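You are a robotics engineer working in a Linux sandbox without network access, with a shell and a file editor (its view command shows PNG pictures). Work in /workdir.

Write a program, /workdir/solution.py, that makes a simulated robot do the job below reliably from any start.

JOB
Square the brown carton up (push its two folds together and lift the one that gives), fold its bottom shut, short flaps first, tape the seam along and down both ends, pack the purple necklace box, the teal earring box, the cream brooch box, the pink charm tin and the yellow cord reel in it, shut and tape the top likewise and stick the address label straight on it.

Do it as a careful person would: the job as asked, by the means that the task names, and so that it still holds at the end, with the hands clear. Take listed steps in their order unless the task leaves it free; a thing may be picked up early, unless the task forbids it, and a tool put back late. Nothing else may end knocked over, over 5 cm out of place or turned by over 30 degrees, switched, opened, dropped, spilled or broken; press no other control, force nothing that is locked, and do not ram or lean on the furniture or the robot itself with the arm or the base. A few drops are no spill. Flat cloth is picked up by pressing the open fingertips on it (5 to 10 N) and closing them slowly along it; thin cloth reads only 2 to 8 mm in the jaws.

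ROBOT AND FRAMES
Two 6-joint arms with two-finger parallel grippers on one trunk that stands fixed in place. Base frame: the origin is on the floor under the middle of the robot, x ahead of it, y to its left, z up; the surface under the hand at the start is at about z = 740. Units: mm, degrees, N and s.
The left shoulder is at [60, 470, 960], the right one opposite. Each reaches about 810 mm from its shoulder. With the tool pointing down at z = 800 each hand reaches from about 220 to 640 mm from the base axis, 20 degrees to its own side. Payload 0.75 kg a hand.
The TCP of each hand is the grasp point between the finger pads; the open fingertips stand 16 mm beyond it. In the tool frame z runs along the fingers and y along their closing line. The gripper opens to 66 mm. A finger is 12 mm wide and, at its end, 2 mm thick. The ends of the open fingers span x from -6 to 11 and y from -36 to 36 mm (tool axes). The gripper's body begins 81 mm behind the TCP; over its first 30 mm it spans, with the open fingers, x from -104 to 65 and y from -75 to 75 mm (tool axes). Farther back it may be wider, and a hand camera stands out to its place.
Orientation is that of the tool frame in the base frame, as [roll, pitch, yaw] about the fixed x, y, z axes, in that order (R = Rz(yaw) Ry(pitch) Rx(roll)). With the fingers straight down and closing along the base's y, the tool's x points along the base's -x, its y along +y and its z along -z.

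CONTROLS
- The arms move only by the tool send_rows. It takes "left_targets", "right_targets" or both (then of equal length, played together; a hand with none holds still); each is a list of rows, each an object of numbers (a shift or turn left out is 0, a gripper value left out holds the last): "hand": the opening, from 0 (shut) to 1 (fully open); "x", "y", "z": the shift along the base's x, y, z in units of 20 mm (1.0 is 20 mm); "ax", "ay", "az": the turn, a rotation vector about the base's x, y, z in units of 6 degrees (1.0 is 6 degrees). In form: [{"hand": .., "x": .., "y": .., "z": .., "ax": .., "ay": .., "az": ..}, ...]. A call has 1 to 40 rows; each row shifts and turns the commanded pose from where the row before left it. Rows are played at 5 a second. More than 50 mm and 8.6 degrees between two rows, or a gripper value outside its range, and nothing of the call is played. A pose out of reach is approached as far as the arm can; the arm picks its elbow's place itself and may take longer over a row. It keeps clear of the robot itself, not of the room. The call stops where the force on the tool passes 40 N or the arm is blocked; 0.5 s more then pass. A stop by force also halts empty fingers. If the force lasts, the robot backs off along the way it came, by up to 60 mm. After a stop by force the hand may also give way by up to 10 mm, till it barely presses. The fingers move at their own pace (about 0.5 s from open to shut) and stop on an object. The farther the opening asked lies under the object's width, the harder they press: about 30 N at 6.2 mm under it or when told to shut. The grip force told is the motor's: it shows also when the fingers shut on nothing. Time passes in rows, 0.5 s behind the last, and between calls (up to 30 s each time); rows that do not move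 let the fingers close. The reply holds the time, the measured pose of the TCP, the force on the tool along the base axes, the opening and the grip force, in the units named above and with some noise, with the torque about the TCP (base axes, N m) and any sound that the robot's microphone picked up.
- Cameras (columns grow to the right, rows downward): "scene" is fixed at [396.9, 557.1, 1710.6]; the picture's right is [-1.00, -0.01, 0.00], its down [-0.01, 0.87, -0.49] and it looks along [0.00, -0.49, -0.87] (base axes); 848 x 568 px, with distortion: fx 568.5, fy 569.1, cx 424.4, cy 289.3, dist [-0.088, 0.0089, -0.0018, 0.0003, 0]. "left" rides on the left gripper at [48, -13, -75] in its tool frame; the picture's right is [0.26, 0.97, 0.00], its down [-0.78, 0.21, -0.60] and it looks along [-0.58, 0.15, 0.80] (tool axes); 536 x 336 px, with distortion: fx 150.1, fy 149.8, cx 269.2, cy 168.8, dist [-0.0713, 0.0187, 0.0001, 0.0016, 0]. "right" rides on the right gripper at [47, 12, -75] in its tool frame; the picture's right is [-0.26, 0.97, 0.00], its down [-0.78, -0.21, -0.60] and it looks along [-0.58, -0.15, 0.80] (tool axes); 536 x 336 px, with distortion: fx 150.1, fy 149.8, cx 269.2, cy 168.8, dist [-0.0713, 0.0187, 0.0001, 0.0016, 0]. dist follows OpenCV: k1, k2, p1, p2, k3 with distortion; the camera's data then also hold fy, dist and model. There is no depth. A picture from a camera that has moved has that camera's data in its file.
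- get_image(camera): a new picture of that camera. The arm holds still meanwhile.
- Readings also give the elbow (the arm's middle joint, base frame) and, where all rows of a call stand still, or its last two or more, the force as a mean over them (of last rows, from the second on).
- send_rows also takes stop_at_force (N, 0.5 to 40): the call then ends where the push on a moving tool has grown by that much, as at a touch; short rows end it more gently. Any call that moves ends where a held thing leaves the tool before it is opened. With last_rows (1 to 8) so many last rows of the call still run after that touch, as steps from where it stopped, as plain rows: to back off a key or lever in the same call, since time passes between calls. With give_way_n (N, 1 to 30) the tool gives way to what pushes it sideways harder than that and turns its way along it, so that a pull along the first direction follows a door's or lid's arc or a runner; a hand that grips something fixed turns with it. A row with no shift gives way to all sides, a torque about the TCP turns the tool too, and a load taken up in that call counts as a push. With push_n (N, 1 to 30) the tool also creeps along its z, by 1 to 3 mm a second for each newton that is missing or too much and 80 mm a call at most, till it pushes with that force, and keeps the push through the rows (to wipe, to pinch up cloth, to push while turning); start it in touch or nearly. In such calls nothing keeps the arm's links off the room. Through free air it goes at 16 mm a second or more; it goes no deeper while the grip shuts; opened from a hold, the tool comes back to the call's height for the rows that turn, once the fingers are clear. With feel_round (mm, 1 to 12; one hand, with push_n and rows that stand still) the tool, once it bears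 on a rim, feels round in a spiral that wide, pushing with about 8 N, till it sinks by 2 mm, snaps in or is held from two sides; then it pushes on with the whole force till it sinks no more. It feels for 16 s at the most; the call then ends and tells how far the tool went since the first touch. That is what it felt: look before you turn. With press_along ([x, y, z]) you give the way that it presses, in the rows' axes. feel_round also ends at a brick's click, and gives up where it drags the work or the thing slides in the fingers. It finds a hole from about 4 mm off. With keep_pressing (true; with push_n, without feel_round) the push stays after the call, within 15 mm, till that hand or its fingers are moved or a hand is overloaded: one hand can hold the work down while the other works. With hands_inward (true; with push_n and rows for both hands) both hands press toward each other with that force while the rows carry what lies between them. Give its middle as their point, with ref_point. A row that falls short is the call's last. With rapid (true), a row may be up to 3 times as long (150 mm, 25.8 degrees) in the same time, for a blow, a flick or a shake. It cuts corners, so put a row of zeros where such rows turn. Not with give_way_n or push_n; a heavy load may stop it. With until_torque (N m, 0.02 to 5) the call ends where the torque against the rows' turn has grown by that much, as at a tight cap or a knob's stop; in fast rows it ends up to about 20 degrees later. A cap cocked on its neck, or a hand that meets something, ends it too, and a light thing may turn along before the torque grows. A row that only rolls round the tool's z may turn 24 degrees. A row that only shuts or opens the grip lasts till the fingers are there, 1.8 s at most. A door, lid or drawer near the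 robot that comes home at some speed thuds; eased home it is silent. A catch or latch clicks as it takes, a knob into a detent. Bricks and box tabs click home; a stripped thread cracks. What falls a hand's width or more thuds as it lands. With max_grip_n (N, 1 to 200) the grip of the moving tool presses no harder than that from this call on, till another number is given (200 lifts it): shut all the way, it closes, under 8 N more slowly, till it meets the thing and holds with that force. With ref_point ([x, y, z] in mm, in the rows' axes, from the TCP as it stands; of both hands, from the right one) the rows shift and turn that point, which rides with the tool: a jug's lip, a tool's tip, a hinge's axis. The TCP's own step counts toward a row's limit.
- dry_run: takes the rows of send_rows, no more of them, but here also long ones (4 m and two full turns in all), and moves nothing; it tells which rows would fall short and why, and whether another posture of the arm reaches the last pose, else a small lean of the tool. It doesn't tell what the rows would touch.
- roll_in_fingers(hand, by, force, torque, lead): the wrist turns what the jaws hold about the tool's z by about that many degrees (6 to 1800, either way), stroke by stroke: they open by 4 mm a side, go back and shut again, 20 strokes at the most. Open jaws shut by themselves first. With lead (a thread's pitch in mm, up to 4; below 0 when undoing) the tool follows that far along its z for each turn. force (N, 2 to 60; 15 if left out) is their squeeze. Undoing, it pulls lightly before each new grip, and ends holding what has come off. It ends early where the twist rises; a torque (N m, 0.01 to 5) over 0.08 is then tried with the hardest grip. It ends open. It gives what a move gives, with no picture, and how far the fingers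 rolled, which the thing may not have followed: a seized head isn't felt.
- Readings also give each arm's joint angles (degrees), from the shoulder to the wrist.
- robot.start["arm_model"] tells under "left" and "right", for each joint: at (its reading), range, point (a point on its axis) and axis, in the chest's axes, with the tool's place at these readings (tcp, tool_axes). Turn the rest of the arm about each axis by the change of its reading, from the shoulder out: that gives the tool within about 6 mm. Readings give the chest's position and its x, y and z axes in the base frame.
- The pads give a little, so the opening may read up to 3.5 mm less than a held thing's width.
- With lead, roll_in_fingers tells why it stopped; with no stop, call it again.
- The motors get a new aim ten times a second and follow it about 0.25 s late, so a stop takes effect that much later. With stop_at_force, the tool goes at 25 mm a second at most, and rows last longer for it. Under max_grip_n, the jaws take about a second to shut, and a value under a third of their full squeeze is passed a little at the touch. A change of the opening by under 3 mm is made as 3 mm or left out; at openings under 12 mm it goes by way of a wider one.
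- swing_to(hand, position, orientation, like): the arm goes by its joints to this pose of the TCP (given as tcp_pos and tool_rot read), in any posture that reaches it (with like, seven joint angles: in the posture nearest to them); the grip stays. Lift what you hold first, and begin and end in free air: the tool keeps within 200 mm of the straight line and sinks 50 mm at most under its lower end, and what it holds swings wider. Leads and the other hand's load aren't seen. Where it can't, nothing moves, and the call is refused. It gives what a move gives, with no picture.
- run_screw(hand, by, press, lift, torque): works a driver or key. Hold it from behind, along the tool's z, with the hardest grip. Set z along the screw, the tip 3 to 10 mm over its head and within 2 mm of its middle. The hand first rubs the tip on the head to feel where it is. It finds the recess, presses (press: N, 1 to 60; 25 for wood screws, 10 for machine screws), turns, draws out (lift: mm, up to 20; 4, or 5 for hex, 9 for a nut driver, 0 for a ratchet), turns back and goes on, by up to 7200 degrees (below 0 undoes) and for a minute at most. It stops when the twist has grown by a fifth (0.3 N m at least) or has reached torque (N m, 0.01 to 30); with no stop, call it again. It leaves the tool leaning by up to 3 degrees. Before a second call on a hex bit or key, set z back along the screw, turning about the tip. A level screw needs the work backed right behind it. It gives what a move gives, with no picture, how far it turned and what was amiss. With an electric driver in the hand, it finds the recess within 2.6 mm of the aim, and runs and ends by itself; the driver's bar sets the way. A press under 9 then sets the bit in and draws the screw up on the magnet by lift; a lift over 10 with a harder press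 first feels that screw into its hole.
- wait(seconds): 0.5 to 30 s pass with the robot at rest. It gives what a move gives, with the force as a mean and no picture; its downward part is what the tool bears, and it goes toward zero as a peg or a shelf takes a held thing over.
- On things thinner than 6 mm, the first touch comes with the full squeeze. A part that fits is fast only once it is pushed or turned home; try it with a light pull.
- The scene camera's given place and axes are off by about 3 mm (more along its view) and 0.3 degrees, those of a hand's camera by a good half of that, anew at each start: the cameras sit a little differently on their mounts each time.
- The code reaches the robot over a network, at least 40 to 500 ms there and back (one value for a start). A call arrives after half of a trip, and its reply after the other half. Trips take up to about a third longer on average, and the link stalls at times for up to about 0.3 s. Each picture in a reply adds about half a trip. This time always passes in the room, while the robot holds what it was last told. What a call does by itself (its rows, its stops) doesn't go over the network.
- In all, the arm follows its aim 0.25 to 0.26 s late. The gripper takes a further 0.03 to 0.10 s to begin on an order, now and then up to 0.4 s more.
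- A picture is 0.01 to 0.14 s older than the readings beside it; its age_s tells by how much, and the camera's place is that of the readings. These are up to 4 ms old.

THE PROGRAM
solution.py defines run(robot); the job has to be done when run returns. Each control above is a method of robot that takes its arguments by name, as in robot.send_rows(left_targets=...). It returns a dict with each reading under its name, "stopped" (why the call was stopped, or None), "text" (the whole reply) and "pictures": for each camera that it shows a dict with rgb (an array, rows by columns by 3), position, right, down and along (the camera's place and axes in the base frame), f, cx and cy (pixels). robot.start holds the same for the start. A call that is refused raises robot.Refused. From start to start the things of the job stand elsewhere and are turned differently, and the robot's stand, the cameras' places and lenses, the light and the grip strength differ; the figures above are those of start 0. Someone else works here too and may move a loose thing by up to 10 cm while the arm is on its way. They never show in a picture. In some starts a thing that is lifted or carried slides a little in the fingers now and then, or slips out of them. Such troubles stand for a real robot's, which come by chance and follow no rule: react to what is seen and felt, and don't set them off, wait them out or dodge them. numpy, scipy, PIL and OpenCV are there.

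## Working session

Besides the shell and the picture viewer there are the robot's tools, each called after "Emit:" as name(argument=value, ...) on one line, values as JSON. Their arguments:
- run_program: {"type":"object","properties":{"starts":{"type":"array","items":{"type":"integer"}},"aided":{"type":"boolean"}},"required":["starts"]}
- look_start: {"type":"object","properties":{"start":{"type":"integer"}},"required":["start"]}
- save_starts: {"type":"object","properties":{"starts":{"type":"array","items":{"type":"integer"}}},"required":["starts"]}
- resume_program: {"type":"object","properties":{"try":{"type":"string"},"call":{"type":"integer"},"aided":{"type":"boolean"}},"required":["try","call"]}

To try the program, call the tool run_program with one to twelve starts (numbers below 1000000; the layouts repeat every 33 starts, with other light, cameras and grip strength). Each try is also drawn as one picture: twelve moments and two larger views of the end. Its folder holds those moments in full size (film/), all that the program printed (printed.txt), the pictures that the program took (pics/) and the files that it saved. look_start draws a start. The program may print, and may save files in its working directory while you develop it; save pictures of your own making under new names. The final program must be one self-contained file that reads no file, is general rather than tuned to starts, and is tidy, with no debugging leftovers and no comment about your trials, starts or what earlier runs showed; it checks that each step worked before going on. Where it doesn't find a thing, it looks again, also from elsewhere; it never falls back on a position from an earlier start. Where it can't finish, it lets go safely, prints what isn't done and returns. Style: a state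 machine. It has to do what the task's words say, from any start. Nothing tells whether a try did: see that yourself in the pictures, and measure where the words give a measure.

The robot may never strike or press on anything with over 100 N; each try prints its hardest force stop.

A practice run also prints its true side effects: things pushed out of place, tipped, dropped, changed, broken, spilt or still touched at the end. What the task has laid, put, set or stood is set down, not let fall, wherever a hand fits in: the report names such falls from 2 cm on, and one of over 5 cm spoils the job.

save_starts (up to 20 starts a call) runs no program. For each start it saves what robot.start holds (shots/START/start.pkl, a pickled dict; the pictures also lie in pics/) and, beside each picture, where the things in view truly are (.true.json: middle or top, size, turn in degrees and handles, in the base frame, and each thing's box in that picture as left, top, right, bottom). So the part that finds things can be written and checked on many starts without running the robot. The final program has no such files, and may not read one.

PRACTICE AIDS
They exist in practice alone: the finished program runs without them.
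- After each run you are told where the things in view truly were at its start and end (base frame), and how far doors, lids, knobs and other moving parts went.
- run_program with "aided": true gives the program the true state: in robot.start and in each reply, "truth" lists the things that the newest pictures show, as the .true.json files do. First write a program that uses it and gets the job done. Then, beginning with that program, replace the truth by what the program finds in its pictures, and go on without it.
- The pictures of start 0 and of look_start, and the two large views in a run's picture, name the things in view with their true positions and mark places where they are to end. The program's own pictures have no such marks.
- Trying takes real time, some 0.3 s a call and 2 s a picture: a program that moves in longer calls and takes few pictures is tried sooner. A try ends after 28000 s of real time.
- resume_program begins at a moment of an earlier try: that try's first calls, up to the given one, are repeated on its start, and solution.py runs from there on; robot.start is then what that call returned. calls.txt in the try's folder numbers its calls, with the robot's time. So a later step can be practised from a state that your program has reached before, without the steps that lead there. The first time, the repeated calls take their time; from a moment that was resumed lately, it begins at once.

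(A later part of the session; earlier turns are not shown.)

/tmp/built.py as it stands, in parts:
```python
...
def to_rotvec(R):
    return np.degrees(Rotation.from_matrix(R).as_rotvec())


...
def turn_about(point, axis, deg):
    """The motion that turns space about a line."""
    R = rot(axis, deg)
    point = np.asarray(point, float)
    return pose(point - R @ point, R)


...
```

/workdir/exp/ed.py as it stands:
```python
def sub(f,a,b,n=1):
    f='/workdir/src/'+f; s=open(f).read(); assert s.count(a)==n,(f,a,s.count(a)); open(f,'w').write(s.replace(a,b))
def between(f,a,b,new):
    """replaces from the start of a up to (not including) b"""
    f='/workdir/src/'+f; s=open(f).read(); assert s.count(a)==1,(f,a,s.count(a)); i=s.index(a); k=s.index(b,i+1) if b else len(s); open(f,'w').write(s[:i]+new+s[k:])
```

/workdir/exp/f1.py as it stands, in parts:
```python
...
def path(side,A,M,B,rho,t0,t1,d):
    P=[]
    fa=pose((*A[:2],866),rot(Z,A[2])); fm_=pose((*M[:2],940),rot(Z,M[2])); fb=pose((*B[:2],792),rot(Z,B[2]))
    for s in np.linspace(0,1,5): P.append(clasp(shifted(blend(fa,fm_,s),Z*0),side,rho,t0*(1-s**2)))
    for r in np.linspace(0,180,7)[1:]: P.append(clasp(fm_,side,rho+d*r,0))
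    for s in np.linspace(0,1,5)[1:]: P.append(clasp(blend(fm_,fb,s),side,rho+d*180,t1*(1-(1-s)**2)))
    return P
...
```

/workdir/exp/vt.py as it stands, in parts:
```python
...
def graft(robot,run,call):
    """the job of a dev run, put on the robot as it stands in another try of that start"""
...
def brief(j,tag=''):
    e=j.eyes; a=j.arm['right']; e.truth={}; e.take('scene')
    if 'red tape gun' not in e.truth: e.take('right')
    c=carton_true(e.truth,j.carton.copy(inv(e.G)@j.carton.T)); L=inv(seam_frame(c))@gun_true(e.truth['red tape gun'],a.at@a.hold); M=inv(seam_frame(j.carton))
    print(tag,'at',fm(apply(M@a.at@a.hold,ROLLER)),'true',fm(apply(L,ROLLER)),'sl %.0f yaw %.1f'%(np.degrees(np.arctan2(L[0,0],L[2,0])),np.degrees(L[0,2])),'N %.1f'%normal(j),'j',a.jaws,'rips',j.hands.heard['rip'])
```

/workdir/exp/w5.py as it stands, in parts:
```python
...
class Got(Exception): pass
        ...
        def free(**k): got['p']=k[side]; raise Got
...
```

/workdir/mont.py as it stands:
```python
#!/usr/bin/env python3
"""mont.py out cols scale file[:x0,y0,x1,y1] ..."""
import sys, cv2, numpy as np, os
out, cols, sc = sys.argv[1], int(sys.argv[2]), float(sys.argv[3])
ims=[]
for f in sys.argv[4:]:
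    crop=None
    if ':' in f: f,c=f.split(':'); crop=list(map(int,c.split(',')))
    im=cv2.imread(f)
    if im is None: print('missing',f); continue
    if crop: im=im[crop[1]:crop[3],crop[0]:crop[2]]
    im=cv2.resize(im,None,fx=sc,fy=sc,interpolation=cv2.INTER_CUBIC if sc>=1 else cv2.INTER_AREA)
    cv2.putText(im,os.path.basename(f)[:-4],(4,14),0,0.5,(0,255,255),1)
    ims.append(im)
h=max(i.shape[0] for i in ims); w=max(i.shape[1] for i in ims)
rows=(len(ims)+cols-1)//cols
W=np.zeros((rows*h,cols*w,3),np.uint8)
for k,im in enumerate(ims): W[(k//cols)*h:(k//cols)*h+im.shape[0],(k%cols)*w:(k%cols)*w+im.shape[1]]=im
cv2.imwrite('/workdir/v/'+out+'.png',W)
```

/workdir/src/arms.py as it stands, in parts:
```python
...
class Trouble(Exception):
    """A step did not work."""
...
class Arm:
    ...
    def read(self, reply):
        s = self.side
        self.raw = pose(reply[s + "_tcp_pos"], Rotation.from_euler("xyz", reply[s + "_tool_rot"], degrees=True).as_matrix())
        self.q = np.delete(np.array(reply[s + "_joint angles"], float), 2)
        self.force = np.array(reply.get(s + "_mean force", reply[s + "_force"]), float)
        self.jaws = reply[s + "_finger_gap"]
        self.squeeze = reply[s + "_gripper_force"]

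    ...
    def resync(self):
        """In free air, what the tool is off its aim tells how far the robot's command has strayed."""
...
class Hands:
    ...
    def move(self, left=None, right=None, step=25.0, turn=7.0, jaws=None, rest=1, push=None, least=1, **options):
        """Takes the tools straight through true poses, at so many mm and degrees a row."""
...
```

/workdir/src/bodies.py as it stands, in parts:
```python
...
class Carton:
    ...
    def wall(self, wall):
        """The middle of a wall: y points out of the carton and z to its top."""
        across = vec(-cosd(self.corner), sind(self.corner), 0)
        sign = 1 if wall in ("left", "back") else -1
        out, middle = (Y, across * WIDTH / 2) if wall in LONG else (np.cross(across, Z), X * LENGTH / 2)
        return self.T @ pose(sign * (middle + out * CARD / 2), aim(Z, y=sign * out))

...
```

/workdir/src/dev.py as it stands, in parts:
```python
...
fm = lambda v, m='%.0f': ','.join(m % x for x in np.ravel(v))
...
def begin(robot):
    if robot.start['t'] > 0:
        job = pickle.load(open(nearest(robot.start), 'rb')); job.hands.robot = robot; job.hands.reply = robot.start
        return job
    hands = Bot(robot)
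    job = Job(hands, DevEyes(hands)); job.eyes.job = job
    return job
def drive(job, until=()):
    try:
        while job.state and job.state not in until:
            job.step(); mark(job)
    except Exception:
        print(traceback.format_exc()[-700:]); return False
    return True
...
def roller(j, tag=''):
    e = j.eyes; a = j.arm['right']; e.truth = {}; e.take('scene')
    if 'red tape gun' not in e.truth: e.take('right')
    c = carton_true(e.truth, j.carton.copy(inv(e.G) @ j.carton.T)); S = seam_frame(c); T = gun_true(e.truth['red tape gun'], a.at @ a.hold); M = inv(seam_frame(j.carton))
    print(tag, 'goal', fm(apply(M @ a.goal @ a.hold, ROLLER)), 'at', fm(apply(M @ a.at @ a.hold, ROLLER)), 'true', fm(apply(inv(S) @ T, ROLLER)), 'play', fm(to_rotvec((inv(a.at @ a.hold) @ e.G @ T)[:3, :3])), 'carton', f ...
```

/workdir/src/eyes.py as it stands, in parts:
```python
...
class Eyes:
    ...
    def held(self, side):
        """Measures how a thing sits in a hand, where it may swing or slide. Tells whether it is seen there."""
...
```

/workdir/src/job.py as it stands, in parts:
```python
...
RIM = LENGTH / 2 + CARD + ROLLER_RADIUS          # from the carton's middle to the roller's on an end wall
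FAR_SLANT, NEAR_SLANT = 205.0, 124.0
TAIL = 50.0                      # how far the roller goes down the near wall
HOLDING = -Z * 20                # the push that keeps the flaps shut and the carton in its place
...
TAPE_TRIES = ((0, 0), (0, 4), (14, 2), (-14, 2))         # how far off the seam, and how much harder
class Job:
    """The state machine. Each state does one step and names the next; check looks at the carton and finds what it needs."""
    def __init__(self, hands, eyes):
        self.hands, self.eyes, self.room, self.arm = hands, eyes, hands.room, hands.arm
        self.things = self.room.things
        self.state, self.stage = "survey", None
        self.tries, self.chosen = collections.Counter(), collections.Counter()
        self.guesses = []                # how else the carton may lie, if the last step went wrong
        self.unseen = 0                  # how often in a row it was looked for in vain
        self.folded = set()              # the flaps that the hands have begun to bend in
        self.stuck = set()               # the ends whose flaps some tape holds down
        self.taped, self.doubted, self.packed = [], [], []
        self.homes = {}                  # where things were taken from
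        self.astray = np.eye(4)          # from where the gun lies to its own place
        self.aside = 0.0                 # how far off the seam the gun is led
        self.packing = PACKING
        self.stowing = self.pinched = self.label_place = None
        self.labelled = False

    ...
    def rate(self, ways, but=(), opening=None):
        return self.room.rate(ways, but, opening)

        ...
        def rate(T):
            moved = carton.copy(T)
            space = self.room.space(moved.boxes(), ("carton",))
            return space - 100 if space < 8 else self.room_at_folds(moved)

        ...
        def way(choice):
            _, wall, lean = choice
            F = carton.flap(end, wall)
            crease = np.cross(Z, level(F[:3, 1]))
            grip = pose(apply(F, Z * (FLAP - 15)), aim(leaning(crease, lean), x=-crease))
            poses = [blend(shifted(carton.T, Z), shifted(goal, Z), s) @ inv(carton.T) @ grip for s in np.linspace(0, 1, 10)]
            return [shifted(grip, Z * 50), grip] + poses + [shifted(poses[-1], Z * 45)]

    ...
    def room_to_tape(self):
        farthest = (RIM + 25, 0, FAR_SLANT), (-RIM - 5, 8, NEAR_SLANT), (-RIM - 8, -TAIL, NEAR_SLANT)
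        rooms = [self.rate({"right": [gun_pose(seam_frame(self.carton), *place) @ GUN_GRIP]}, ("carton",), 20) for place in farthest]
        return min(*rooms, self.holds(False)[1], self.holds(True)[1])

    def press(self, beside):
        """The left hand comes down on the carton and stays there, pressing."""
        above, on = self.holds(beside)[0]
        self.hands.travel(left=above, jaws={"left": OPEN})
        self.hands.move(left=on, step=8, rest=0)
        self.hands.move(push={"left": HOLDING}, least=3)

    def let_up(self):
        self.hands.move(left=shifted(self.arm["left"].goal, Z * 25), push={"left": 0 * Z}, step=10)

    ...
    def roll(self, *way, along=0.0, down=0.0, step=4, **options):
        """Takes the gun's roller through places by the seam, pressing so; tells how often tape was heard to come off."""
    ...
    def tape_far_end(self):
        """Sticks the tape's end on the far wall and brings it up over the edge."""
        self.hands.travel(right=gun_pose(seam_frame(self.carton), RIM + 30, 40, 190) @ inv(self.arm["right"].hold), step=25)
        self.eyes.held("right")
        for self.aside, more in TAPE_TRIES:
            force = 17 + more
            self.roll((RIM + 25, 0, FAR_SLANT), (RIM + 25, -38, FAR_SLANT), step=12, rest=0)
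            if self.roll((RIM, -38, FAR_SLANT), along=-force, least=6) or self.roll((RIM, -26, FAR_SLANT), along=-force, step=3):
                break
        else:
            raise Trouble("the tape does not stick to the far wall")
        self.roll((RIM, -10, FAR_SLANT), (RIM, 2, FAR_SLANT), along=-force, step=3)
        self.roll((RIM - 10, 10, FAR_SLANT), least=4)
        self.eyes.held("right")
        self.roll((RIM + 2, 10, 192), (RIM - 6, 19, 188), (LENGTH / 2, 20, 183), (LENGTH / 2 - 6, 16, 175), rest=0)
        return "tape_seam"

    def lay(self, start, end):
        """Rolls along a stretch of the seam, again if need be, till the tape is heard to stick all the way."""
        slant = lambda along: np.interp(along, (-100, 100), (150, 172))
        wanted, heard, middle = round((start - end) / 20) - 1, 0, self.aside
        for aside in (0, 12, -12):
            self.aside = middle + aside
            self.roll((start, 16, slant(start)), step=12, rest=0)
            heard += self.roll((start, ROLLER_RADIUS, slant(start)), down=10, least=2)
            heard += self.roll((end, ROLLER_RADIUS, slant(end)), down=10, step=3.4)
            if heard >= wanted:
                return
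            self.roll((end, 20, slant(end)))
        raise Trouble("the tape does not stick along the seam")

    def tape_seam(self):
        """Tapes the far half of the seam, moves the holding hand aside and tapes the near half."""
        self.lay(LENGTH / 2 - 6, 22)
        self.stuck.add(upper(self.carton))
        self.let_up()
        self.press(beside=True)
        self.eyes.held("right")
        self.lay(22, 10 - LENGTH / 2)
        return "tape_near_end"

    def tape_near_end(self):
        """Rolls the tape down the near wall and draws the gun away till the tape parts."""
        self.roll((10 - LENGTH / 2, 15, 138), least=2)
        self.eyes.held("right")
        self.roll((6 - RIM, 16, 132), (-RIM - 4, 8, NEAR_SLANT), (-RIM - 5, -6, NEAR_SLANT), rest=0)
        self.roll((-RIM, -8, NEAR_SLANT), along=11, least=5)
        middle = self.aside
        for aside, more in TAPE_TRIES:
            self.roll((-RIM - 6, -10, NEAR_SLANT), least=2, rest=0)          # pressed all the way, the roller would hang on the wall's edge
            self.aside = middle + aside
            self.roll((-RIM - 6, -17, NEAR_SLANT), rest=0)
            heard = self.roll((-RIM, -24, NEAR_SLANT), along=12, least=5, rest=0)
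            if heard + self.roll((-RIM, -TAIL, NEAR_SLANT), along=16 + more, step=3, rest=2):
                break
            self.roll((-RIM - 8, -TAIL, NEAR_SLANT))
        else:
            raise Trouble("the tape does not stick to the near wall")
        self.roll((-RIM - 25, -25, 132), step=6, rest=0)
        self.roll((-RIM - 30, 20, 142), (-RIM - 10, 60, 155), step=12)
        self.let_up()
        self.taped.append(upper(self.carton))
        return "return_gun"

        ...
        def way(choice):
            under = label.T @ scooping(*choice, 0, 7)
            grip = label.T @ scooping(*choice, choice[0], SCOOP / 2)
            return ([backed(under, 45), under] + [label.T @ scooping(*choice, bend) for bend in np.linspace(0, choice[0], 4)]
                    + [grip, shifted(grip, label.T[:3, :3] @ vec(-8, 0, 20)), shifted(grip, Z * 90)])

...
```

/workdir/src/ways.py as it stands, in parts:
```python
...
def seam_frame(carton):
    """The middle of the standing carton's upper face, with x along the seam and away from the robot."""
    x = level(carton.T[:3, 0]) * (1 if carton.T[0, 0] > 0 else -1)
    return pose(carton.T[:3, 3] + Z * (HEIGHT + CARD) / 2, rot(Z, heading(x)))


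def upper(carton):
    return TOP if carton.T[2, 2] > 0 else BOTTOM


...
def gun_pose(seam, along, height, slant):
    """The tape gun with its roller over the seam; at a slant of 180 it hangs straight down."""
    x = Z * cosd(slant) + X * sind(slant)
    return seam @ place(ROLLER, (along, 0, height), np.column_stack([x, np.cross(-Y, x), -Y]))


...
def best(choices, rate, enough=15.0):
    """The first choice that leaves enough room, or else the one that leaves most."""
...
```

Emit:
resume_program(try="120_start110", call=376, aided=true)

```text
start 110: the program ran to its end; ended at 799 s after 3 calls; force stops 0; side effects: order carton back bottom is still touched; order carton front bottom is still touched; order gun is still touched; picture: runs/130_start110/film.png
truly, at the start (base frame, mm): purple necklace box middle [616.0, 483.0, 765.0], turned -15.0 degrees; brown carton inside top [377.0, 52.0, 818.0], turned -86.0 degrees; teal earring box middle [549.0, 395.0, 767.0], turned -15.0 degrees; cream brooch box middle [640.0, 375.0, 766.0], turned -15.0 degrees; pink charm tin middle [528.0, 297.0, 768.0], turned -12.0 degrees; yellow cord reel middle [620.0, 277.0, 769.0], turned -12.0 degrees; address label middle [454.0, -429.0, 815.0], turned -89.0 degrees; brown carton back bottom flap middle [342.0, -101.0, 751.0], turned to 0.1 degrees (shut 90.0, open 0.0); brown carton right bottom flap middle [348.0, -135.0, 744.0], turned to -0.1 degrees (shut 90.0, open 0.0); brown carton front bottom flap middle [332.0, 49.0, 742.0], turned to 0.1 degrees (shut 90.0, open 0.0); brown carton back wall middle [431.0, -95.0, 751.0], turned to 178.0 degrees (shut 90.0, open 0.0); brown carton left bottom flap middle [334.0, 84.0, 748.0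], turned to 0.1 degrees (shut 90.0, open 0.0); brown carton right wall middle [433.0, -130.0, 744.0], turned to 2.0 degrees (shut 90.0, open 0.0); brown carton left wall middle [419.0, 90.0, 748.0], turned to 2.0 degrees (shut 90.0, open 0.0); brown carton back top flap middle [520.0, -89.0, 751.0], turned to 0.1 degrees (shut 90.0, open 0.0); brown carton left top flap middle [503.0, 96.0, 748.0], turned to 0.1 degrees (shut 90.0, open 0.0)
truly, at the end (base frame, mm): brown carton middle [394.0, -3.0, 867.0], turned 147.0 degrees; purple necklace box middle [616.0, 483.0, 765.0], turned -15.0 degrees; brown carton inside top [353.0, -68.0, 911.0], turned 147.0 degrees; teal earring box middle [549.0, 395.0, 767.0], turned -15.0 degrees; cream brooch box middle [640.0, 375.0, 766.0], turned -15.0 degrees; pink charm tin middle [528.0, 297.0, 768.0], turned -12.0 degrees; yellow cord reel middle [620.0, 277.0, 769.0], turned -12.0 degrees; address label middle [454.0, -429.0, 815.0], turned -89.0 degrees; brown carton right bottom flap middle [287.0, -28.0, 909.0], turned to 96.0 degrees (shut 90.0, open 0.0); brown carton back bottom flap middle [326.0, -97.0, 917.0], turned to 90.3 degrees (shut 90.0, open 0.0); brown carton front bottom flap middle [373.0, -35.0, 917.0], turned to 90.4 degrees (shut 90.0, open 0.0); brown carton right wall middle [256.0, -6.0, 866.0], turned to 87.4 degrees (shut 90.0, open 0.0); red tape gun middle [377.0, -87.0, 1076.0], turned -71.0 degrees; brown carton back wall middle [306.0, -129.0, 866.0], turned to 92.6 degrees (shut 90.0, open 0.0); brown carton left bottom flap middle [413.0, -105.0, 912.0], turned to 93.1 degrees (shut 90.0, open 0.0); brown carton back top flap middle [307.0, -128.0, 778.0], turned to 1.2 degrees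 (shut 90.0, open 0.0)
truly, parts that move: brown carton back bottom flap turns from 90 (shut) to 0 (open) degrees: 0.1 at the start, 0.1 to 90.3 on the way, 90.3 at the end; brown carton right bottom flap turns from 90 (shut) to 0 (open) degrees: -0.1 at the start, -0.1 to 96 on the way, 96 at the end; brown carton front bottom flap turns from 90 (shut) to 0 (open) degrees: 0.1 at the start, 0.1 to 90.4 on the way, 90.4 at the end; brown carton back wall turns from 90 (shut) to 0 (open) degrees: 178 at the start, 92.6 to 178 on the way, 92.6 at the end; brown carton left bottom flap turns from 90 (shut) to 0 (open) degrees: 0.1 at the start, 0.1 to 93.1 on the way, 93.1 at the end; brown carton right wall turns from 90 (shut) to 0 (open) degrees: 2 at the start, 2 to 87.4 on the way, 87.4 at the end; brown carton left wall turns from 90 (shut) to 0 (open) degrees: 2 at the start, 2 to 87.4 on the way, 87.4 at the end; brown carton back top flap turns from 90 (shut) to 0 (open) degrees: 0.1 at the start, 0.1 to 1.5 on the way, 1.2 at the end
['right_force: [11.3, 13.1, 7.0]', 'right_finger_gap: 21.7', 'heard: snap, rip']
c=350,-66,867 x=0.84,-0.54,0.00 z=0.00,0.00,-1.00 th=87.4 B=90,93,90,96 T=0,0,1,0 0.6795678521888249
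roller -3.4,-13.3,12.1 RIM 125.0 axis 0.00,-1.00,0.07 slant 174.92434578599807
```

```bash
cd /workdir && sed -i "s/'sl %.0f yaw %.1f'%(np.degrees(np.arctan2(L\[0,0\],L\[2,0\])),np.degrees(L\[0,2\]))/'sl %.0f yaw %.1f tilt %.1f'%(np.degrees(np.arctan2(L[0,0],L[2,0]))%360,np.degrees(L[0,2]),np.degrees(L[2,2]))/; s/,'N %.1f'%normal(j)//" exp/vt.py; cat > solution.py <<'EOF'
import sys; sys.path[:0]=['/workdir/src','/workdir/exp']
from vt import *
def run(robot):
    j=graft(robot,'122_start110',243); a=j.arm['right']; h=j.hands; S=seam_frame(j.carton); j.eyes.held('right'); j.eyes.held('right'); j.aside=0
    Job.note=lambda *a:None
    print('hold',fm((GUN_GRIP@a.hold)[:3,3]),fm(to_rotvec((GUN_GRIP@a.hold)[:3,:3]))); brief(j)
    h.free(right=gun_pose(S,60,25,165)@inv(a.hold),within=1); a.resync(); h.free(right=gun_pose(S,60,25,165)@inv(a.hold))
    def go(x,sl,tilt,f,out=0,**k):
        T=S@turn_about(vec(x,0,11.5),X,tilt)@gun_pose(np.eye(4),x,11.5+out,sl)@inv(a.hold)
        h.move(right=T,push={'right':-Z*f},step=6,turn=3,**k)
    zs=[95,55]
    for sl,yaw in [(172,0),(176,0),(176,-4),(176,4),(180,0),(180,-4),(184,0),(184,-4),(184,4),(188,0),(176,-7),(176,7)]:
        try:
            go(zs[0],sl,yaw,0,8,rest=0); n=h.heard['rip']
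            for f in (3,6,9,13):
                go(zs[0],sl,yaw,f,least=2,rest=2)
                if h.heard['rip']>n: break
            go(zs[0],sl,yaw,f,least=2,rest=4)
            brief(j,f'{sl}/{yaw} f{f} '+('RIP' if h.heard['rip']>n else '---'))
            go(zs[0],sl,yaw,0,8,rest=0)
            if h.heard['rip']>n: zs.reverse()
        except Trouble as t: print(sl,yaw,t)
EOF
```

```text
(no output)
```

Emit:
resume_program(try="120_start110", call=377, aided=true)

```text
start 110: the program ran to its end; ended at 910 s after 89 calls; force stops 0; side effects: order carton back bottom is still touched; order carton front bottom is still touched; order gun is still touched; picture: runs/131_start110/film.png
truly, at the start (base frame, mm): purple necklace box middle [616.0, 483.0, 765.0], turned -15.0 degrees; brown carton inside top [377.0, 52.0, 818.0], turned -86.0 degrees; teal earring box middle [549.0, 395.0, 767.0], turned -15.0 degrees; cream brooch box middle [640.0, 375.0, 766.0], turned -15.0 degrees; pink charm tin middle [528.0, 297.0, 768.0], turned -12.0 degrees; yellow cord reel middle [620.0, 277.0, 769.0], turned -12.0 degrees; address label middle [454.0, -429.0, 815.0], turned -89.0 degrees; brown carton back bottom flap middle [342.0, -101.0, 751.0], turned to 0.1 degrees (shut 90.0, open 0.0); brown carton right bottom flap middle [348.0, -135.0, 744.0], turned to -0.1 degrees (shut 90.0, open 0.0); brown carton front bottom flap middle [332.0, 49.0, 742.0], turned to 0.1 degrees (shut 90.0, open 0.0); brown carton back wall middle [431.0, -95.0, 751.0], turned to 178.0 degrees (shut 90.0, open 0.0); brown carton left bottom flap middle [334.0, 84.0, 748.0], turned to 0.1 degrees (shut 90.0, open 0.0); brown carton right wall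 middle [433.0, -130.0, 744.0], turned to 2.0 degrees (shut 90.0, open 0.0); brown carton left wall middle [419.0, 90.0, 748.0], turned to 2.0 degrees (shut 90.0, open 0.0); brown carton back top flap middle [520.0, -89.0, 751.0], turned to 0.1 degrees (shut 90.0, open 0.0); brown carton left top flap middle [503.0, 96.0, 748.0], turned to 0.1 degrees (shut 90.0, open 0.0)
truly, at the end (base frame, mm): brown carton middle [395.0, -3.0, 866.0], turned 147.0 degrees; purple necklace box middle [616.0, 483.0, 765.0], turned -15.0 degrees; brown carton inside top [353.0, -68.0, 911.0], turned 147.0 degrees; teal earring box middle [549.0, 395.0, 767.0], turned -15.0 degrees; cream brooch box middle [640.0, 375.0, 766.0], turned -15.0 degrees; pink charm tin middle [528.0, 297.0, 768.0], turned -12.0 degrees; yellow cord reel middle [620.0, 277.0, 769.0], turned -12.0 degrees; address label middle [454.0, -429.0, 815.0], turned -89.0 degrees; brown carton right bottom flap middle [287.0, -27.0, 909.0], turned to 96.0 degrees (shut 90.0, open 0.0); brown carton back bottom flap middle [327.0, -97.0, 917.0], turned to 90.5 degrees (shut 90.0, open 0.0); brown carton front bottom flap middle [374.0, -35.0, 917.0], turned to 90.4 degrees (shut 90.0, open 0.0); brown carton right wall middle [256.0, -6.0, 866.0], turned to 87.4 degrees (shut 90.0, open 0.0); red tape gun middle [418.0, -127.0, 1085.0], turned 39.0 degrees; brown carton back wall middle [306.0, -129.0, 866.0], turned to 92.6 degrees (shut 90.0, open 0.0); brown carton left bottom flap middle [413.0, -104.0, 911.0], turned to 93.1 degrees (shut 90.0, open 0.0); brown carton right top flap middle [257.0, -6.0, 781.0], turned to 0.4 degrees (shut 90.0, open 0.0)
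truly, parts that move: brown carton back bottom flap turns from 90 (shut) to 0 (open) degrees: 0.1 at the start, 0.1 to 90.5 on the way, 90.5 at the end; brown carton right bottom flap turns from 90 (shut) to 0 (open) degrees: -0.1 at the start, -0.1 to 96 on the way, 96 at the end; brown carton front bottom flap turns from 90 (shut) to 0 (open) degrees: 0.1 at the start, 0.1 to 90.4 on the way, 90.4 at the end; brown carton back wall turns from 90 (shut) to 0 (open) degrees: 178 at the start, 92.6 to 178 on the way, 92.6 at the end; brown carton left bottom flap turns from 90 (shut) to 0 (open) degrees: 0.1 at the start, 0.1 to 93.1 on the way, 93.1 at the end; brown carton right wall turns from 90 (shut) to 0 (open) degrees: 2 at the start, 2 to 87.4 on the way, 87.4 at the end; brown carton left wall turns from 90 (shut) to 0 (open) degrees: 2 at the start, 2 to 2 on the way, 2 at the end; brown carton back top flap turns from 90 (shut) to 0 (open) degrees: 0.1 at the start, 0.1 to 1.2 on the way, 1 at the end
hold 13,1,-16 0,12,1
 at -3,-12,26 true -7,-10,26 sl 175 yaw 0.4 tilt 3.0 j 21.7 rips 3
172/0 f3 RIP at 93,1,11 true 92,3,12 sl 172 yaw -0.3 tilt -0.1 j 21.7 rips 4
176/0 f9 RIP at 51,0,11 true 48,2,11 sl 177 yaw 0.1 tilt -0.1 j 21.7 rips 5
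176/-4 f3 RIP at 94,0,12 true 92,2,12 sl 176 yaw 0.2 tilt 4.1 j 21.7 rips 6
176/4 f9 RIP at 51,1,12 true 48,1,13 sl 177 yaw 1.6 tilt -4.2 j 21.7 rips 7
180/0 f6 RIP at 93,1,11 true 89,2,12 sl 181 yaw 0.2 tilt -0.1 j 21.7 rips 8
180/-4 f6 RIP at 53,-0,12 true 50,2,13 sl 181 yaw -0.2 tilt 3.9 j 21.7 rips 9
184/0 f9 RIP at 92,-2,10 true 88,-2,11 sl 185 yaw 2.0 tilt -0.0 j 21.7 rips 10
184/-4 f6 RIP at 53,0,11 true 50,2,13 sl 185 yaw 0.8 tilt 3.6 j 21.7 rips 11
184/4 f9 RIP at 94,-1,11 true 90,0,12 sl 185 yaw 0.7 tilt -4.0 j 21.7 rips 12
188/0 f6 RIP at 51,1,10 true 46,4,11 sl 190 yaw -1.1 tilt 0.1 j 21.7 rips 13
176/-7 f9 RIP at 92,-0,12 true 88,0,14 sl 177 yaw 1.8 tilt 7.1 j 21.7 rips 14
176/7 f6 RIP at 50,2,13 true 45,2,14 sl 178 yaw 2.2 tilt -7.0 j 21.7 rips 15
```

```bash
cd /workdir && cp runs/130_start110/solution.py solution.py; P=runs/120_start110/pics; python3 mont.py m 4 0.9 $P/390_scene.png:250,130,600,430 $P/395_scene.png:350,130,700,430 $P/402_scene.png:350,130,700,430 $P/403_right.png:90,0,440,300 $P/424_scene.png:250,130,600,430 $P/425_left.png:90,0,440,300 $P/426_right.png:90,0,440,300 $P/288_right.png:90,0,440,300
```

```text
(no output)
```

Emit:
resume_program(try="120_start110", call=379, aided=true)

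```text
start 110: the program ran to its end; ended at 805 s after 3 calls; force stops 0; side effects: order carton back bottom is still touched; order carton front bottom is still touched; order gun is still touched; picture: runs/132_start110/film.png
truly, at the start (base frame, mm): purple necklace box middle [616.0, 483.0, 765.0], turned -15.0 degrees; brown carton inside top [377.0, 52.0, 818.0], turned -86.0 degrees; teal earring box middle [549.0, 395.0, 767.0], turned -15.0 degrees; cream brooch box middle [640.0, 375.0, 766.0], turned -15.0 degrees; pink charm tin middle [528.0, 297.0, 768.0], turned -12.0 degrees; yellow cord reel middle [620.0, 277.0, 769.0], turned -12.0 degrees; address label middle [454.0, -429.0, 815.0], turned -89.0 degrees; brown carton back bottom flap middle [342.0, -101.0, 751.0], turned to 0.1 degrees (shut 90.0, open 0.0); brown carton right bottom flap middle [348.0, -135.0, 744.0], turned to -0.1 degrees (shut 90.0, open 0.0); brown carton front bottom flap middle [332.0, 49.0, 742.0], turned to 0.1 degrees (shut 90.0, open 0.0); brown carton back wall middle [431.0, -95.0, 751.0], turned to 178.0 degrees (shut 90.0, open 0.0); brown carton left bottom flap middle [334.0, 84.0, 748.0], turned to 0.1 degrees (shut 90.0, open 0.0); brown carton right wall middle [433.0, -130.0, 744.0], turned to 2.0 degrees (shut 90.0, open 0.0); brown carton left wall middle [419.0, 90.0, 748.0], turned to 2.0 degrees (shut 90.0, open 0.0); brown carton back top flap middle [520.0, -89.0, 751.0], turned to 0.1 degrees (shut 90.0, open 0.0); brown carton left top flap middle [503.0, 96.0, 748.0], turned to 0.1 degrees (shut 90.0, open 0.0)
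truly, at the end (base frame, mm): brown carton middle [394.0, -3.0, 867.0], turned 147.0 degrees; purple necklace box middle [616.0, 483.0, 765.0], turned -15.0 degrees; brown carton inside top [353.0, -68.0, 911.0], turned 147.0 degrees; teal earring box middle [549.0, 395.0, 767.0], turned -15.0 degrees; cream brooch box middle [640.0, 375.0, 766.0], turned -15.0 degrees; pink charm tin middle [528.0, 297.0, 768.0], turned -12.0 degrees; yellow cord reel middle [620.0, 277.0, 769.0], turned -12.0 degrees; address label middle [454.0, -429.0, 815.0], turned -89.0 degrees; brown carton right bottom flap middle [287.0, -28.0, 909.0], turned to 96.0 degrees (shut 90.0, open 0.0); brown carton back bottom flap middle [326.0, -97.0, 917.0], turned to 90.4 degrees (shut 90.0, open 0.0); brown carton front bottom flap middle [373.0, -35.0, 917.0], turned to 90.4 degrees (shut 90.0, open 0.0); brown carton right wall middle [256.0, -6.0, 866.0], turned to 87.4 degrees (shut 90.0, open 0.0); red tape gun middle [470.0, -135.0, 1069.0], turned -165.0 degrees; brown carton back wall middle [306.0, -129.0, 866.0], turned to 92.6 degrees (shut 90.0, open 0.0); brown carton right top flap middle [256.0, -6.0, 781.0], turned to 0.4 degrees (shut 90.0, open 0.0); brown carton back top flap middle [307.0, -128.0, 778.0], turned to 1.2 degrees (shut 90.0, open 0.0)
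truly, parts that move: brown carton back bottom flap turns from 90 (shut) to 0 (open) degrees: 0.1 at the start, 0.1 to 90.4 on the way, 90.4 at the end; brown carton right bottom flap turns from 90 (shut) to 0 (open) degrees: -0.1 at the start, -0.1 to 96 on the way, 96 at the end; brown carton front bottom flap turns from 90 (shut) to 0 (open) degrees: 0.1 at the start, 0.1 to 90.4 on the way, 90.4 at the end; brown carton back wall turns from 90 (shut) to 0 (open) degrees: 178 at the start, 92.6 to 178 on the way, 92.6 at the end; brown carton left bottom flap turns from 90 (shut) to 0 (open) degrees: 0.1 at the start, 0.1 to 0.1 on the way, 0.1 at the end; brown carton right wall turns from 90 (shut) to 0 (open) degrees: 2 at the start, 2 to 87.4 on the way, 87.4 at the end; brown carton left wall turns from 90 (shut) to 0 (open) degrees: 2 at the start, 2 to 2 on the way, 2 at the end; brown carton back top flap turns from 90 (shut) to 0 (open) degrees: 0.1 at the start, 0.1 to 1.2 on the way, 1.2 at the end
['right_force: [9.4, 7.5, 5.3]', 'right_finger_gap: 21.7']
c=350,-66,867 x=0.84,-0.54,0.00 z=0.00,0.00,-1.00 th=87.4 B=90,90,90,96 T=0,0,1,0 0.6853199869722175
roller 78.2,-5.2,13.1 RIM 125.0 axis 0.02,-1.00,0.07 slant -175.85452768156304
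```

View /workdir/v/m.png

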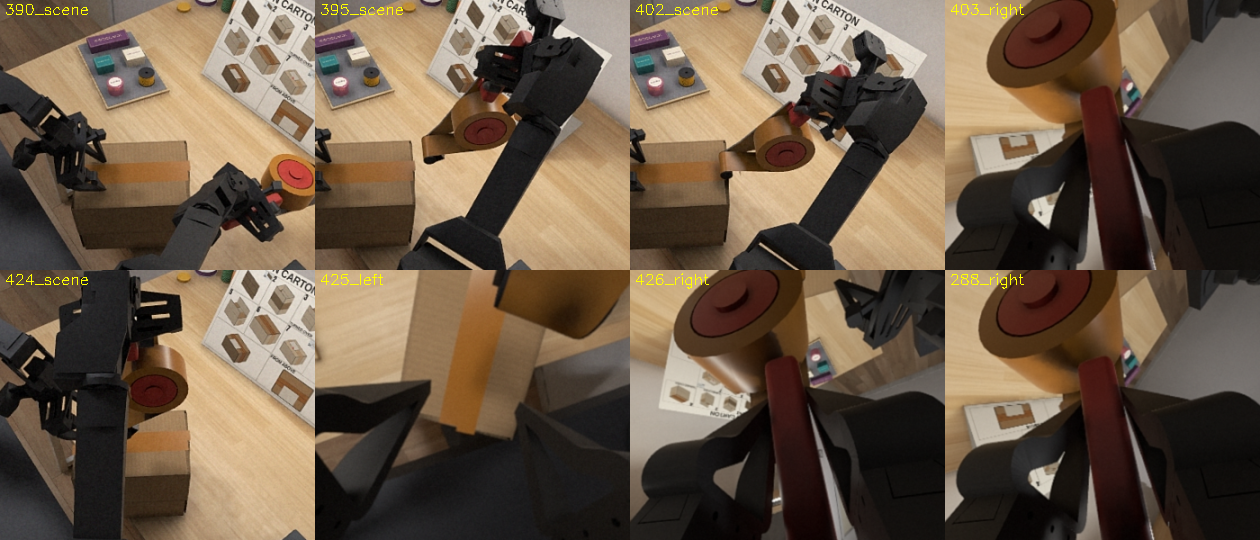

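```bash
cd /workdir && for d in runs/11[89]_* runs/108_*; do awk '/^\[[0-9]+\] t=/{s=$3; n=0} /rips/{n++} /snap/{printf "%s:%d\n", s, n}' $d/log.txt; done | sort | uniq -c; cd src; cat > /tmp/e.py <<'EOF'
from ed import *
a=open('job.py').read()
old=a[a.index('    def lay(self, start, end):'):a.index('        self.roll((-RIM - 25, -25, 132), step=6, rest=0)')]
sub('job.py', old, '''    def lay(self, start, end):
        """Rolls along a stretch of the seam, again if need be, till the tape is heard to stick all the way."""
        first, last = ((along, ROLLER_RADIUS, np.interp(along, (-100, 100), (150, 172))) for along in (start, end))
        wanted, heard, middle = round((start - end) / 20) - 1, 0, self.aside
        for aside, more in TAPE_TRIES:
            self.aside = middle + aside
            self.roll(first + Y * 4.5, step=12, rest=0)
            heard += self.roll(first, down=10 + more, least=2)
            self.eyes.held("right")
            heard += self.roll(first, last, down=10 + more, step=3.4)
            if self.hands.heard["snap"] > self.snaps:
                raise Trouble("the tape has parted")
            if heard >= wanted:
                return
            self.roll(last + Y * 8.5)
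        raise Trouble("the tape does not stick along the seam")

    def tape_seam(self):
        """Tapes the far half of the seam, moves the holding hand aside and tapes the near half."""
        self.lay(LENGTH / 2 - 6, 22)
        self.stuck.add(upper(self.carton))
        self.let_up()
        self.press(beside=True)
        self.lay(22, 10 - LENGTH / 2)
        return "tape_near_end"

    def roll_down(self, force):
        """Rolls on down the near wall. Pressed, the gun turns in the fingers, and its blade would come to bear instead of the roller."""
        arm, seam = self.arm["right"], seam_frame(self.carton)
        loose = arm.hold
        self.eyes.held("right")
        poses = {slant: gun_pose(seam, -RIM, -TAIL, slant) @ inv(arm.hold) for slant in NEAR_SLANT + np.array([2, 6, 10])}
        slant = best(list(poses), lambda slant: self.rate({"right": [poses[slant]]}, ("carton",) + GOODS), 3)[0]
        heard = self.roll((-RIM, -32, slant), (-RIM, -TAIL, slant), along=force, step=3, rest=2)
        arm.hold = loose
        return heard

    def tape_near_end(self):
        """Rolls the tape down the near wall and draws the gun away till the tape parts."""
        self.roll((10 - LENGTH / 2, 15, 138), least=2)
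        self.eyes.held("right")
        self.roll((6 - RIM, 16, 132), (-RIM - 4, 8, NEAR_SLANT), rest=0)
        middle, heard = self.aside, 0
        for aside, more in TAPE_TRIES:
            self.aside = middle + aside
            self.roll((-RIM - 5, -6, NEAR_SLANT), rest=0)
            heard += self.roll((-RIM, -8, NEAR_SLANT), along=11 + more, least=5)
            self.roll((-RIM - 6, -10, NEAR_SLANT), least=2, rest=0)          # pressed all the way, the roller would hang on the wall's edge
            self.roll((-RIM - 6, -17, NEAR_SLANT), rest=0)
            heard += self.roll((-RIM, -20, NEAR_SLANT), along=12 + more, least=5)
            if self.roll_down(11 + more) or heard > 2:
                break
            self.roll((-RIM - 8, -35, NEAR_SLANT))
            self.eyes.held("right")
        else:
            raise Trouble("the tape does not stick to the near wall")
''')
sub('job.py','''            raise Trouble("the tape does not stick to the far wall")
''','''            raise Trouble("the tape does not stick to the far wall")
        self.snaps = self.hands.heard["snap"]
''')
sub('job.py','''        self.aside = 0.0                 # how far off the seam the gun is led
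''','''        self.aside = 0.0                 # how far off the seam the gun is led
        self.snaps = 0                   # how often tape had parted before this strip was begun
''')
sub('job.py','TAIL = 50.0 ','TAIL = 56.0 ')
sub('job.py','(-RIM - 8, -TAIL, NEAR_SLANT)\n        rooms','(-RIM - 8, 6 - TAIL, NEAR_SLANT)\n        rooms')
sub('job.py','''        first, last = ((along, ROLLER_RADIUS, np.interp(along, (-100, 100), (150, 172))) for along in (start, end))
''','''        def over(along, height=ROLLER_RADIUS):
            return along, height, np.interp(along, (-100, 100), (150, 172))

''')
sub('job.py','self.roll(first + Y * 4.5, step','self.roll(over(start, 16), step')
sub('job.py','self.roll(first, down','self.roll(over(start), down')
sub('job.py','self.roll(first, last, down','self.roll(over(start), over(end), down')
sub('job.py','self.roll(last + Y * 8.5)','self.roll(over(end, 20))')
EOF
PYTHONPATH=../exp python3 /tmp/e.py; grep -n "def best" -A14 *.py | head -20; cd ..; grep -h "tape_seam\|tape_near" runs/119_start103/log.txt; cat > solution.py <<'EOF'
import sys; sys.path[:0]=['/workdir/src','/workdir/exp']
from vt import *
def run(robot):
    j=begin(robot); roll=Job.roll
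    def R(s,*a,**k):
        r=roll(s,*a,**k)
        if k.get('along') or k.get('down'): brief(j,f'{fm(a[-1])} +{r}')
        return r
    Job.roll=R; Job.note=lambda *a:None
    drive(j,('return_gun','recover'))
EOF
cp solution.py exp/trace_tape.txt
```

```text
      2 return_gun:0
     19 tape_near_end:2
     44 tape_near_end:3
      2 tape_near_end:5
ways.py:128:def best(choices, rate, enough=15.0):
ways.py-129-    """The first choice that leaves enough room, or else the one that leaves most."""
ways.py-130-    top, winner = -1e9, None
ways.py-131-    for choice in choices:
ways.py-132-        room = rate(choice)
ways.py-133-        if room > top:
ways.py-134-            top, winner = room, choice
ways.py-135-        if room >= enough:
ways.py-136-            break
ways.py-137-    return winner, top
ways.py-138-
ways.py-139-
ways.py-140-def pinch(slant, sign):
ways.py-141-    """The fingertips on the free end of the flat label, in its frame; they come at it aslant."""
ways.py-142-    return fingertips(PINCH - Y * 0.4 * slant, rot(Z, slant) @ aim(X, x=Y * sign))
[241] t=551 tape_seam
[257] t=597 tape_near_end
[679] t=1441 tape_seam
[695] t=1486 tape_near_end
```

Emit:
resume_program(try="122_start104", call=255, aided=true)

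```text
start 104: the program ran to its end; ended at 669 s after 59 calls; force stops 0; side effects: order gun is still touched; picture: runs/133_start104/film.png
truly, at the start (base frame, mm): brown carton middle [493.0, 101.0, 742.0], turned -93.0 degrees; purple necklace box middle [685.0, 334.0, 765.0], turned -109.0 degrees; brown carton inside top [448.0, 103.0, 818.0], turned -93.0 degrees; teal earring box middle [602.0, 408.0, 767.0], turned -110.0 degrees; cream brooch box middle [576.0, 318.0, 766.0], turned -109.0 degrees; pink charm tin middle [507.0, 437.0, 768.0], turned -107.0 degrees; yellow cord reel middle [480.0, 347.0, 769.0], turned -107.0 degrees; address label middle [342.0, -513.0, 815.0], turned -65.0 degrees; brown carton back bottom flap middle [396.0, -44.0, 751.0], turned to 0.0 degrees (shut 90.0, open 0.0); grey project board middle [584.0, 364.0, 745.0], turned -107.0 degrees; brown carton left bottom flap middle [410.0, 140.0, 748.0], turned to 0.0 degrees (shut 90.0, open 0.0); brown carton front bottom flap middle [404.0, 105.0, 742.0], turned to 0.0 degrees (shut 90.0, open 0.0); brown carton back wall middle [485.0, -49.0, 751.0], turned to 178.0 degrees (shut 90.0, open 0.0); brown carton left wall middle [495.0, 136.0, 748.0], turned to 2.0 degrees (shut 90.0, open 0.0); brown carton left top flap middle [579.0, 131.0, 748.0], turned to 0.0 degrees (shut 90.0, open 0.0); brown carton back top flap middle [574.0, -54.0, 751.0], turned to 0.0 degrees (shut 90.0, open 0.0)
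truly, at the end (base frame, mm): brown carton middle [317.0, -129.0, 866.0], turned -34.0 degrees; purple necklace box middle [685.0, 334.0, 765.0], turned -109.0 degrees; brown carton inside top [360.0, -65.0, 911.0], turned -34.0 degrees; teal earring box middle [602.0, 408.0, 767.0], turned -110.0 degrees; cream brooch box middle [576.0, 318.0, 766.0], turned -109.0 degrees; pink charm tin middle [507.0, 437.0, 768.0], turned -107.0 degrees; yellow cord reel middle [480.0, 347.0, 769.0], turned -107.0 degrees; address label middle [342.0, -513.0, 815.0], turned -65.0 degrees; brown carton back bottom flap middle [387.0, -36.0, 917.0], turned to 90.4 degrees (shut 90.0, open 0.0); red tape gun middle [236.0, 21.0, 1124.0], turned -30.0 degrees; brown carton back wall middle [408.0, -5.0, 866.0], turned to 92.6 degrees (shut 90.0, open 0.0); brown carton left bottom flap middle [300.0, -27.0, 909.0], turned to 95.9 degrees (shut 90.0, open 0.0); brown carton right bottom flap middle [425.0, -107.0, 909.0], turned to 95.8 degrees (shut 90.0, open 0.0); brown carton front bottom flap middle [338.0, -97.0, 917.0], turned to 90.3 degrees (shut 90.0, open 0.0); brown carton left wall middle [270.0, -4.0, 866.0], turned to 87.4 degrees (shut 90.0, open 0.0); brown carton back top flap middle [408.0, -5.0, 778.0], turned to 0.8 degrees (shut 90.0, open 0.0)
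truly, parts that move: brown carton back bottom flap turns from 90 (shut) to 0 (open) degrees: 0 at the start, -0.9 to 90.6 on the way, 90.4 at the end; brown carton left bottom flap turns from 90 (shut) to 0 (open) degrees: 0 at the start, -0.5 to 160.7 on the way, 95.9 at the end; brown carton front bottom flap turns from 90 (shut) to 0 (open) degrees: 0 at the start, -0.7 to 90.5 on the way, 90.3 at the end; brown carton back wall turns from 90 (shut) to 0 (open) degrees: 178 at the start, 45 to 178 on the way, 92.6 at the end; brown carton left wall turns from 90 (shut) to 0 (open) degrees: 2 at the start, 2 to 135 on the way, 87.4 at the end; brown carton left top flap turns from 90 (shut) to 0 (open) degrees: 0 at the start, 0 to 0 on the way, 0 at the end; brown carton back top flap turns from 90 (shut) to 0 (open) degrees: 0 at the start, 0 to 3 on the way, 0.8 at the end; brown carton front top flap turns from 90 (shut) to 0 (open) degrees: 0 at the start, 0 to 6.1 on the way, 1.1 at the end
125,-38,205 +1 at 113,1,-43 true 128,4,-52 sl 198 yaw 2.7 tilt -0.1 j 23.4 rips 1
125,2,205 +1 at 111,2,2 true 128,2,-8 sl 197 yaw 4.8 tilt -0.2 j 23.4 rips 2
[270] t=591 tape_seam
104,12,172 +1 at 103,-0,12 true 92,2,11 sl 175 yaw -1.9 tilt -0.0 j 21.8 rips 3
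22,12,163 +4 at 21,-5,10 true 16,-2,12 sl 165 yaw -1.0 tilt 0.1 j 21.8 rips 7
22,12,163 +1 at 19,-3,10 true 14,1,12 sl 165 yaw -1.0 tilt 0.0 j 21.8 rips 8
-100,12,150 +7 at -96,-2,10 true -96,3,12 sl 149 yaw -0.3 tilt 0.1 j 21.8 rips 15
[293] t=638 tape_near_end
    [297] held gun moved 1/1 0.37 ERR -1,-6,-1
-125,-8,124 +0 at -116,-1,-13 true -126,5,-19 sl 129 yaw -2.7 tilt -2.0 j 22.4 rips 15
-125,-20,124 +0 at -113,-0,-26 true -125,4,-34 sl 130 yaw -2.4 tilt -1.0 j 22.7 rips 15
-125,-56,126 +1 at -120,1,-60 true -126,7,-62 sl 130 yaw -2.7 tilt -3.0 j 23.4 rips 16
    [312] heard: snap
[314] t=669 return_gun
```

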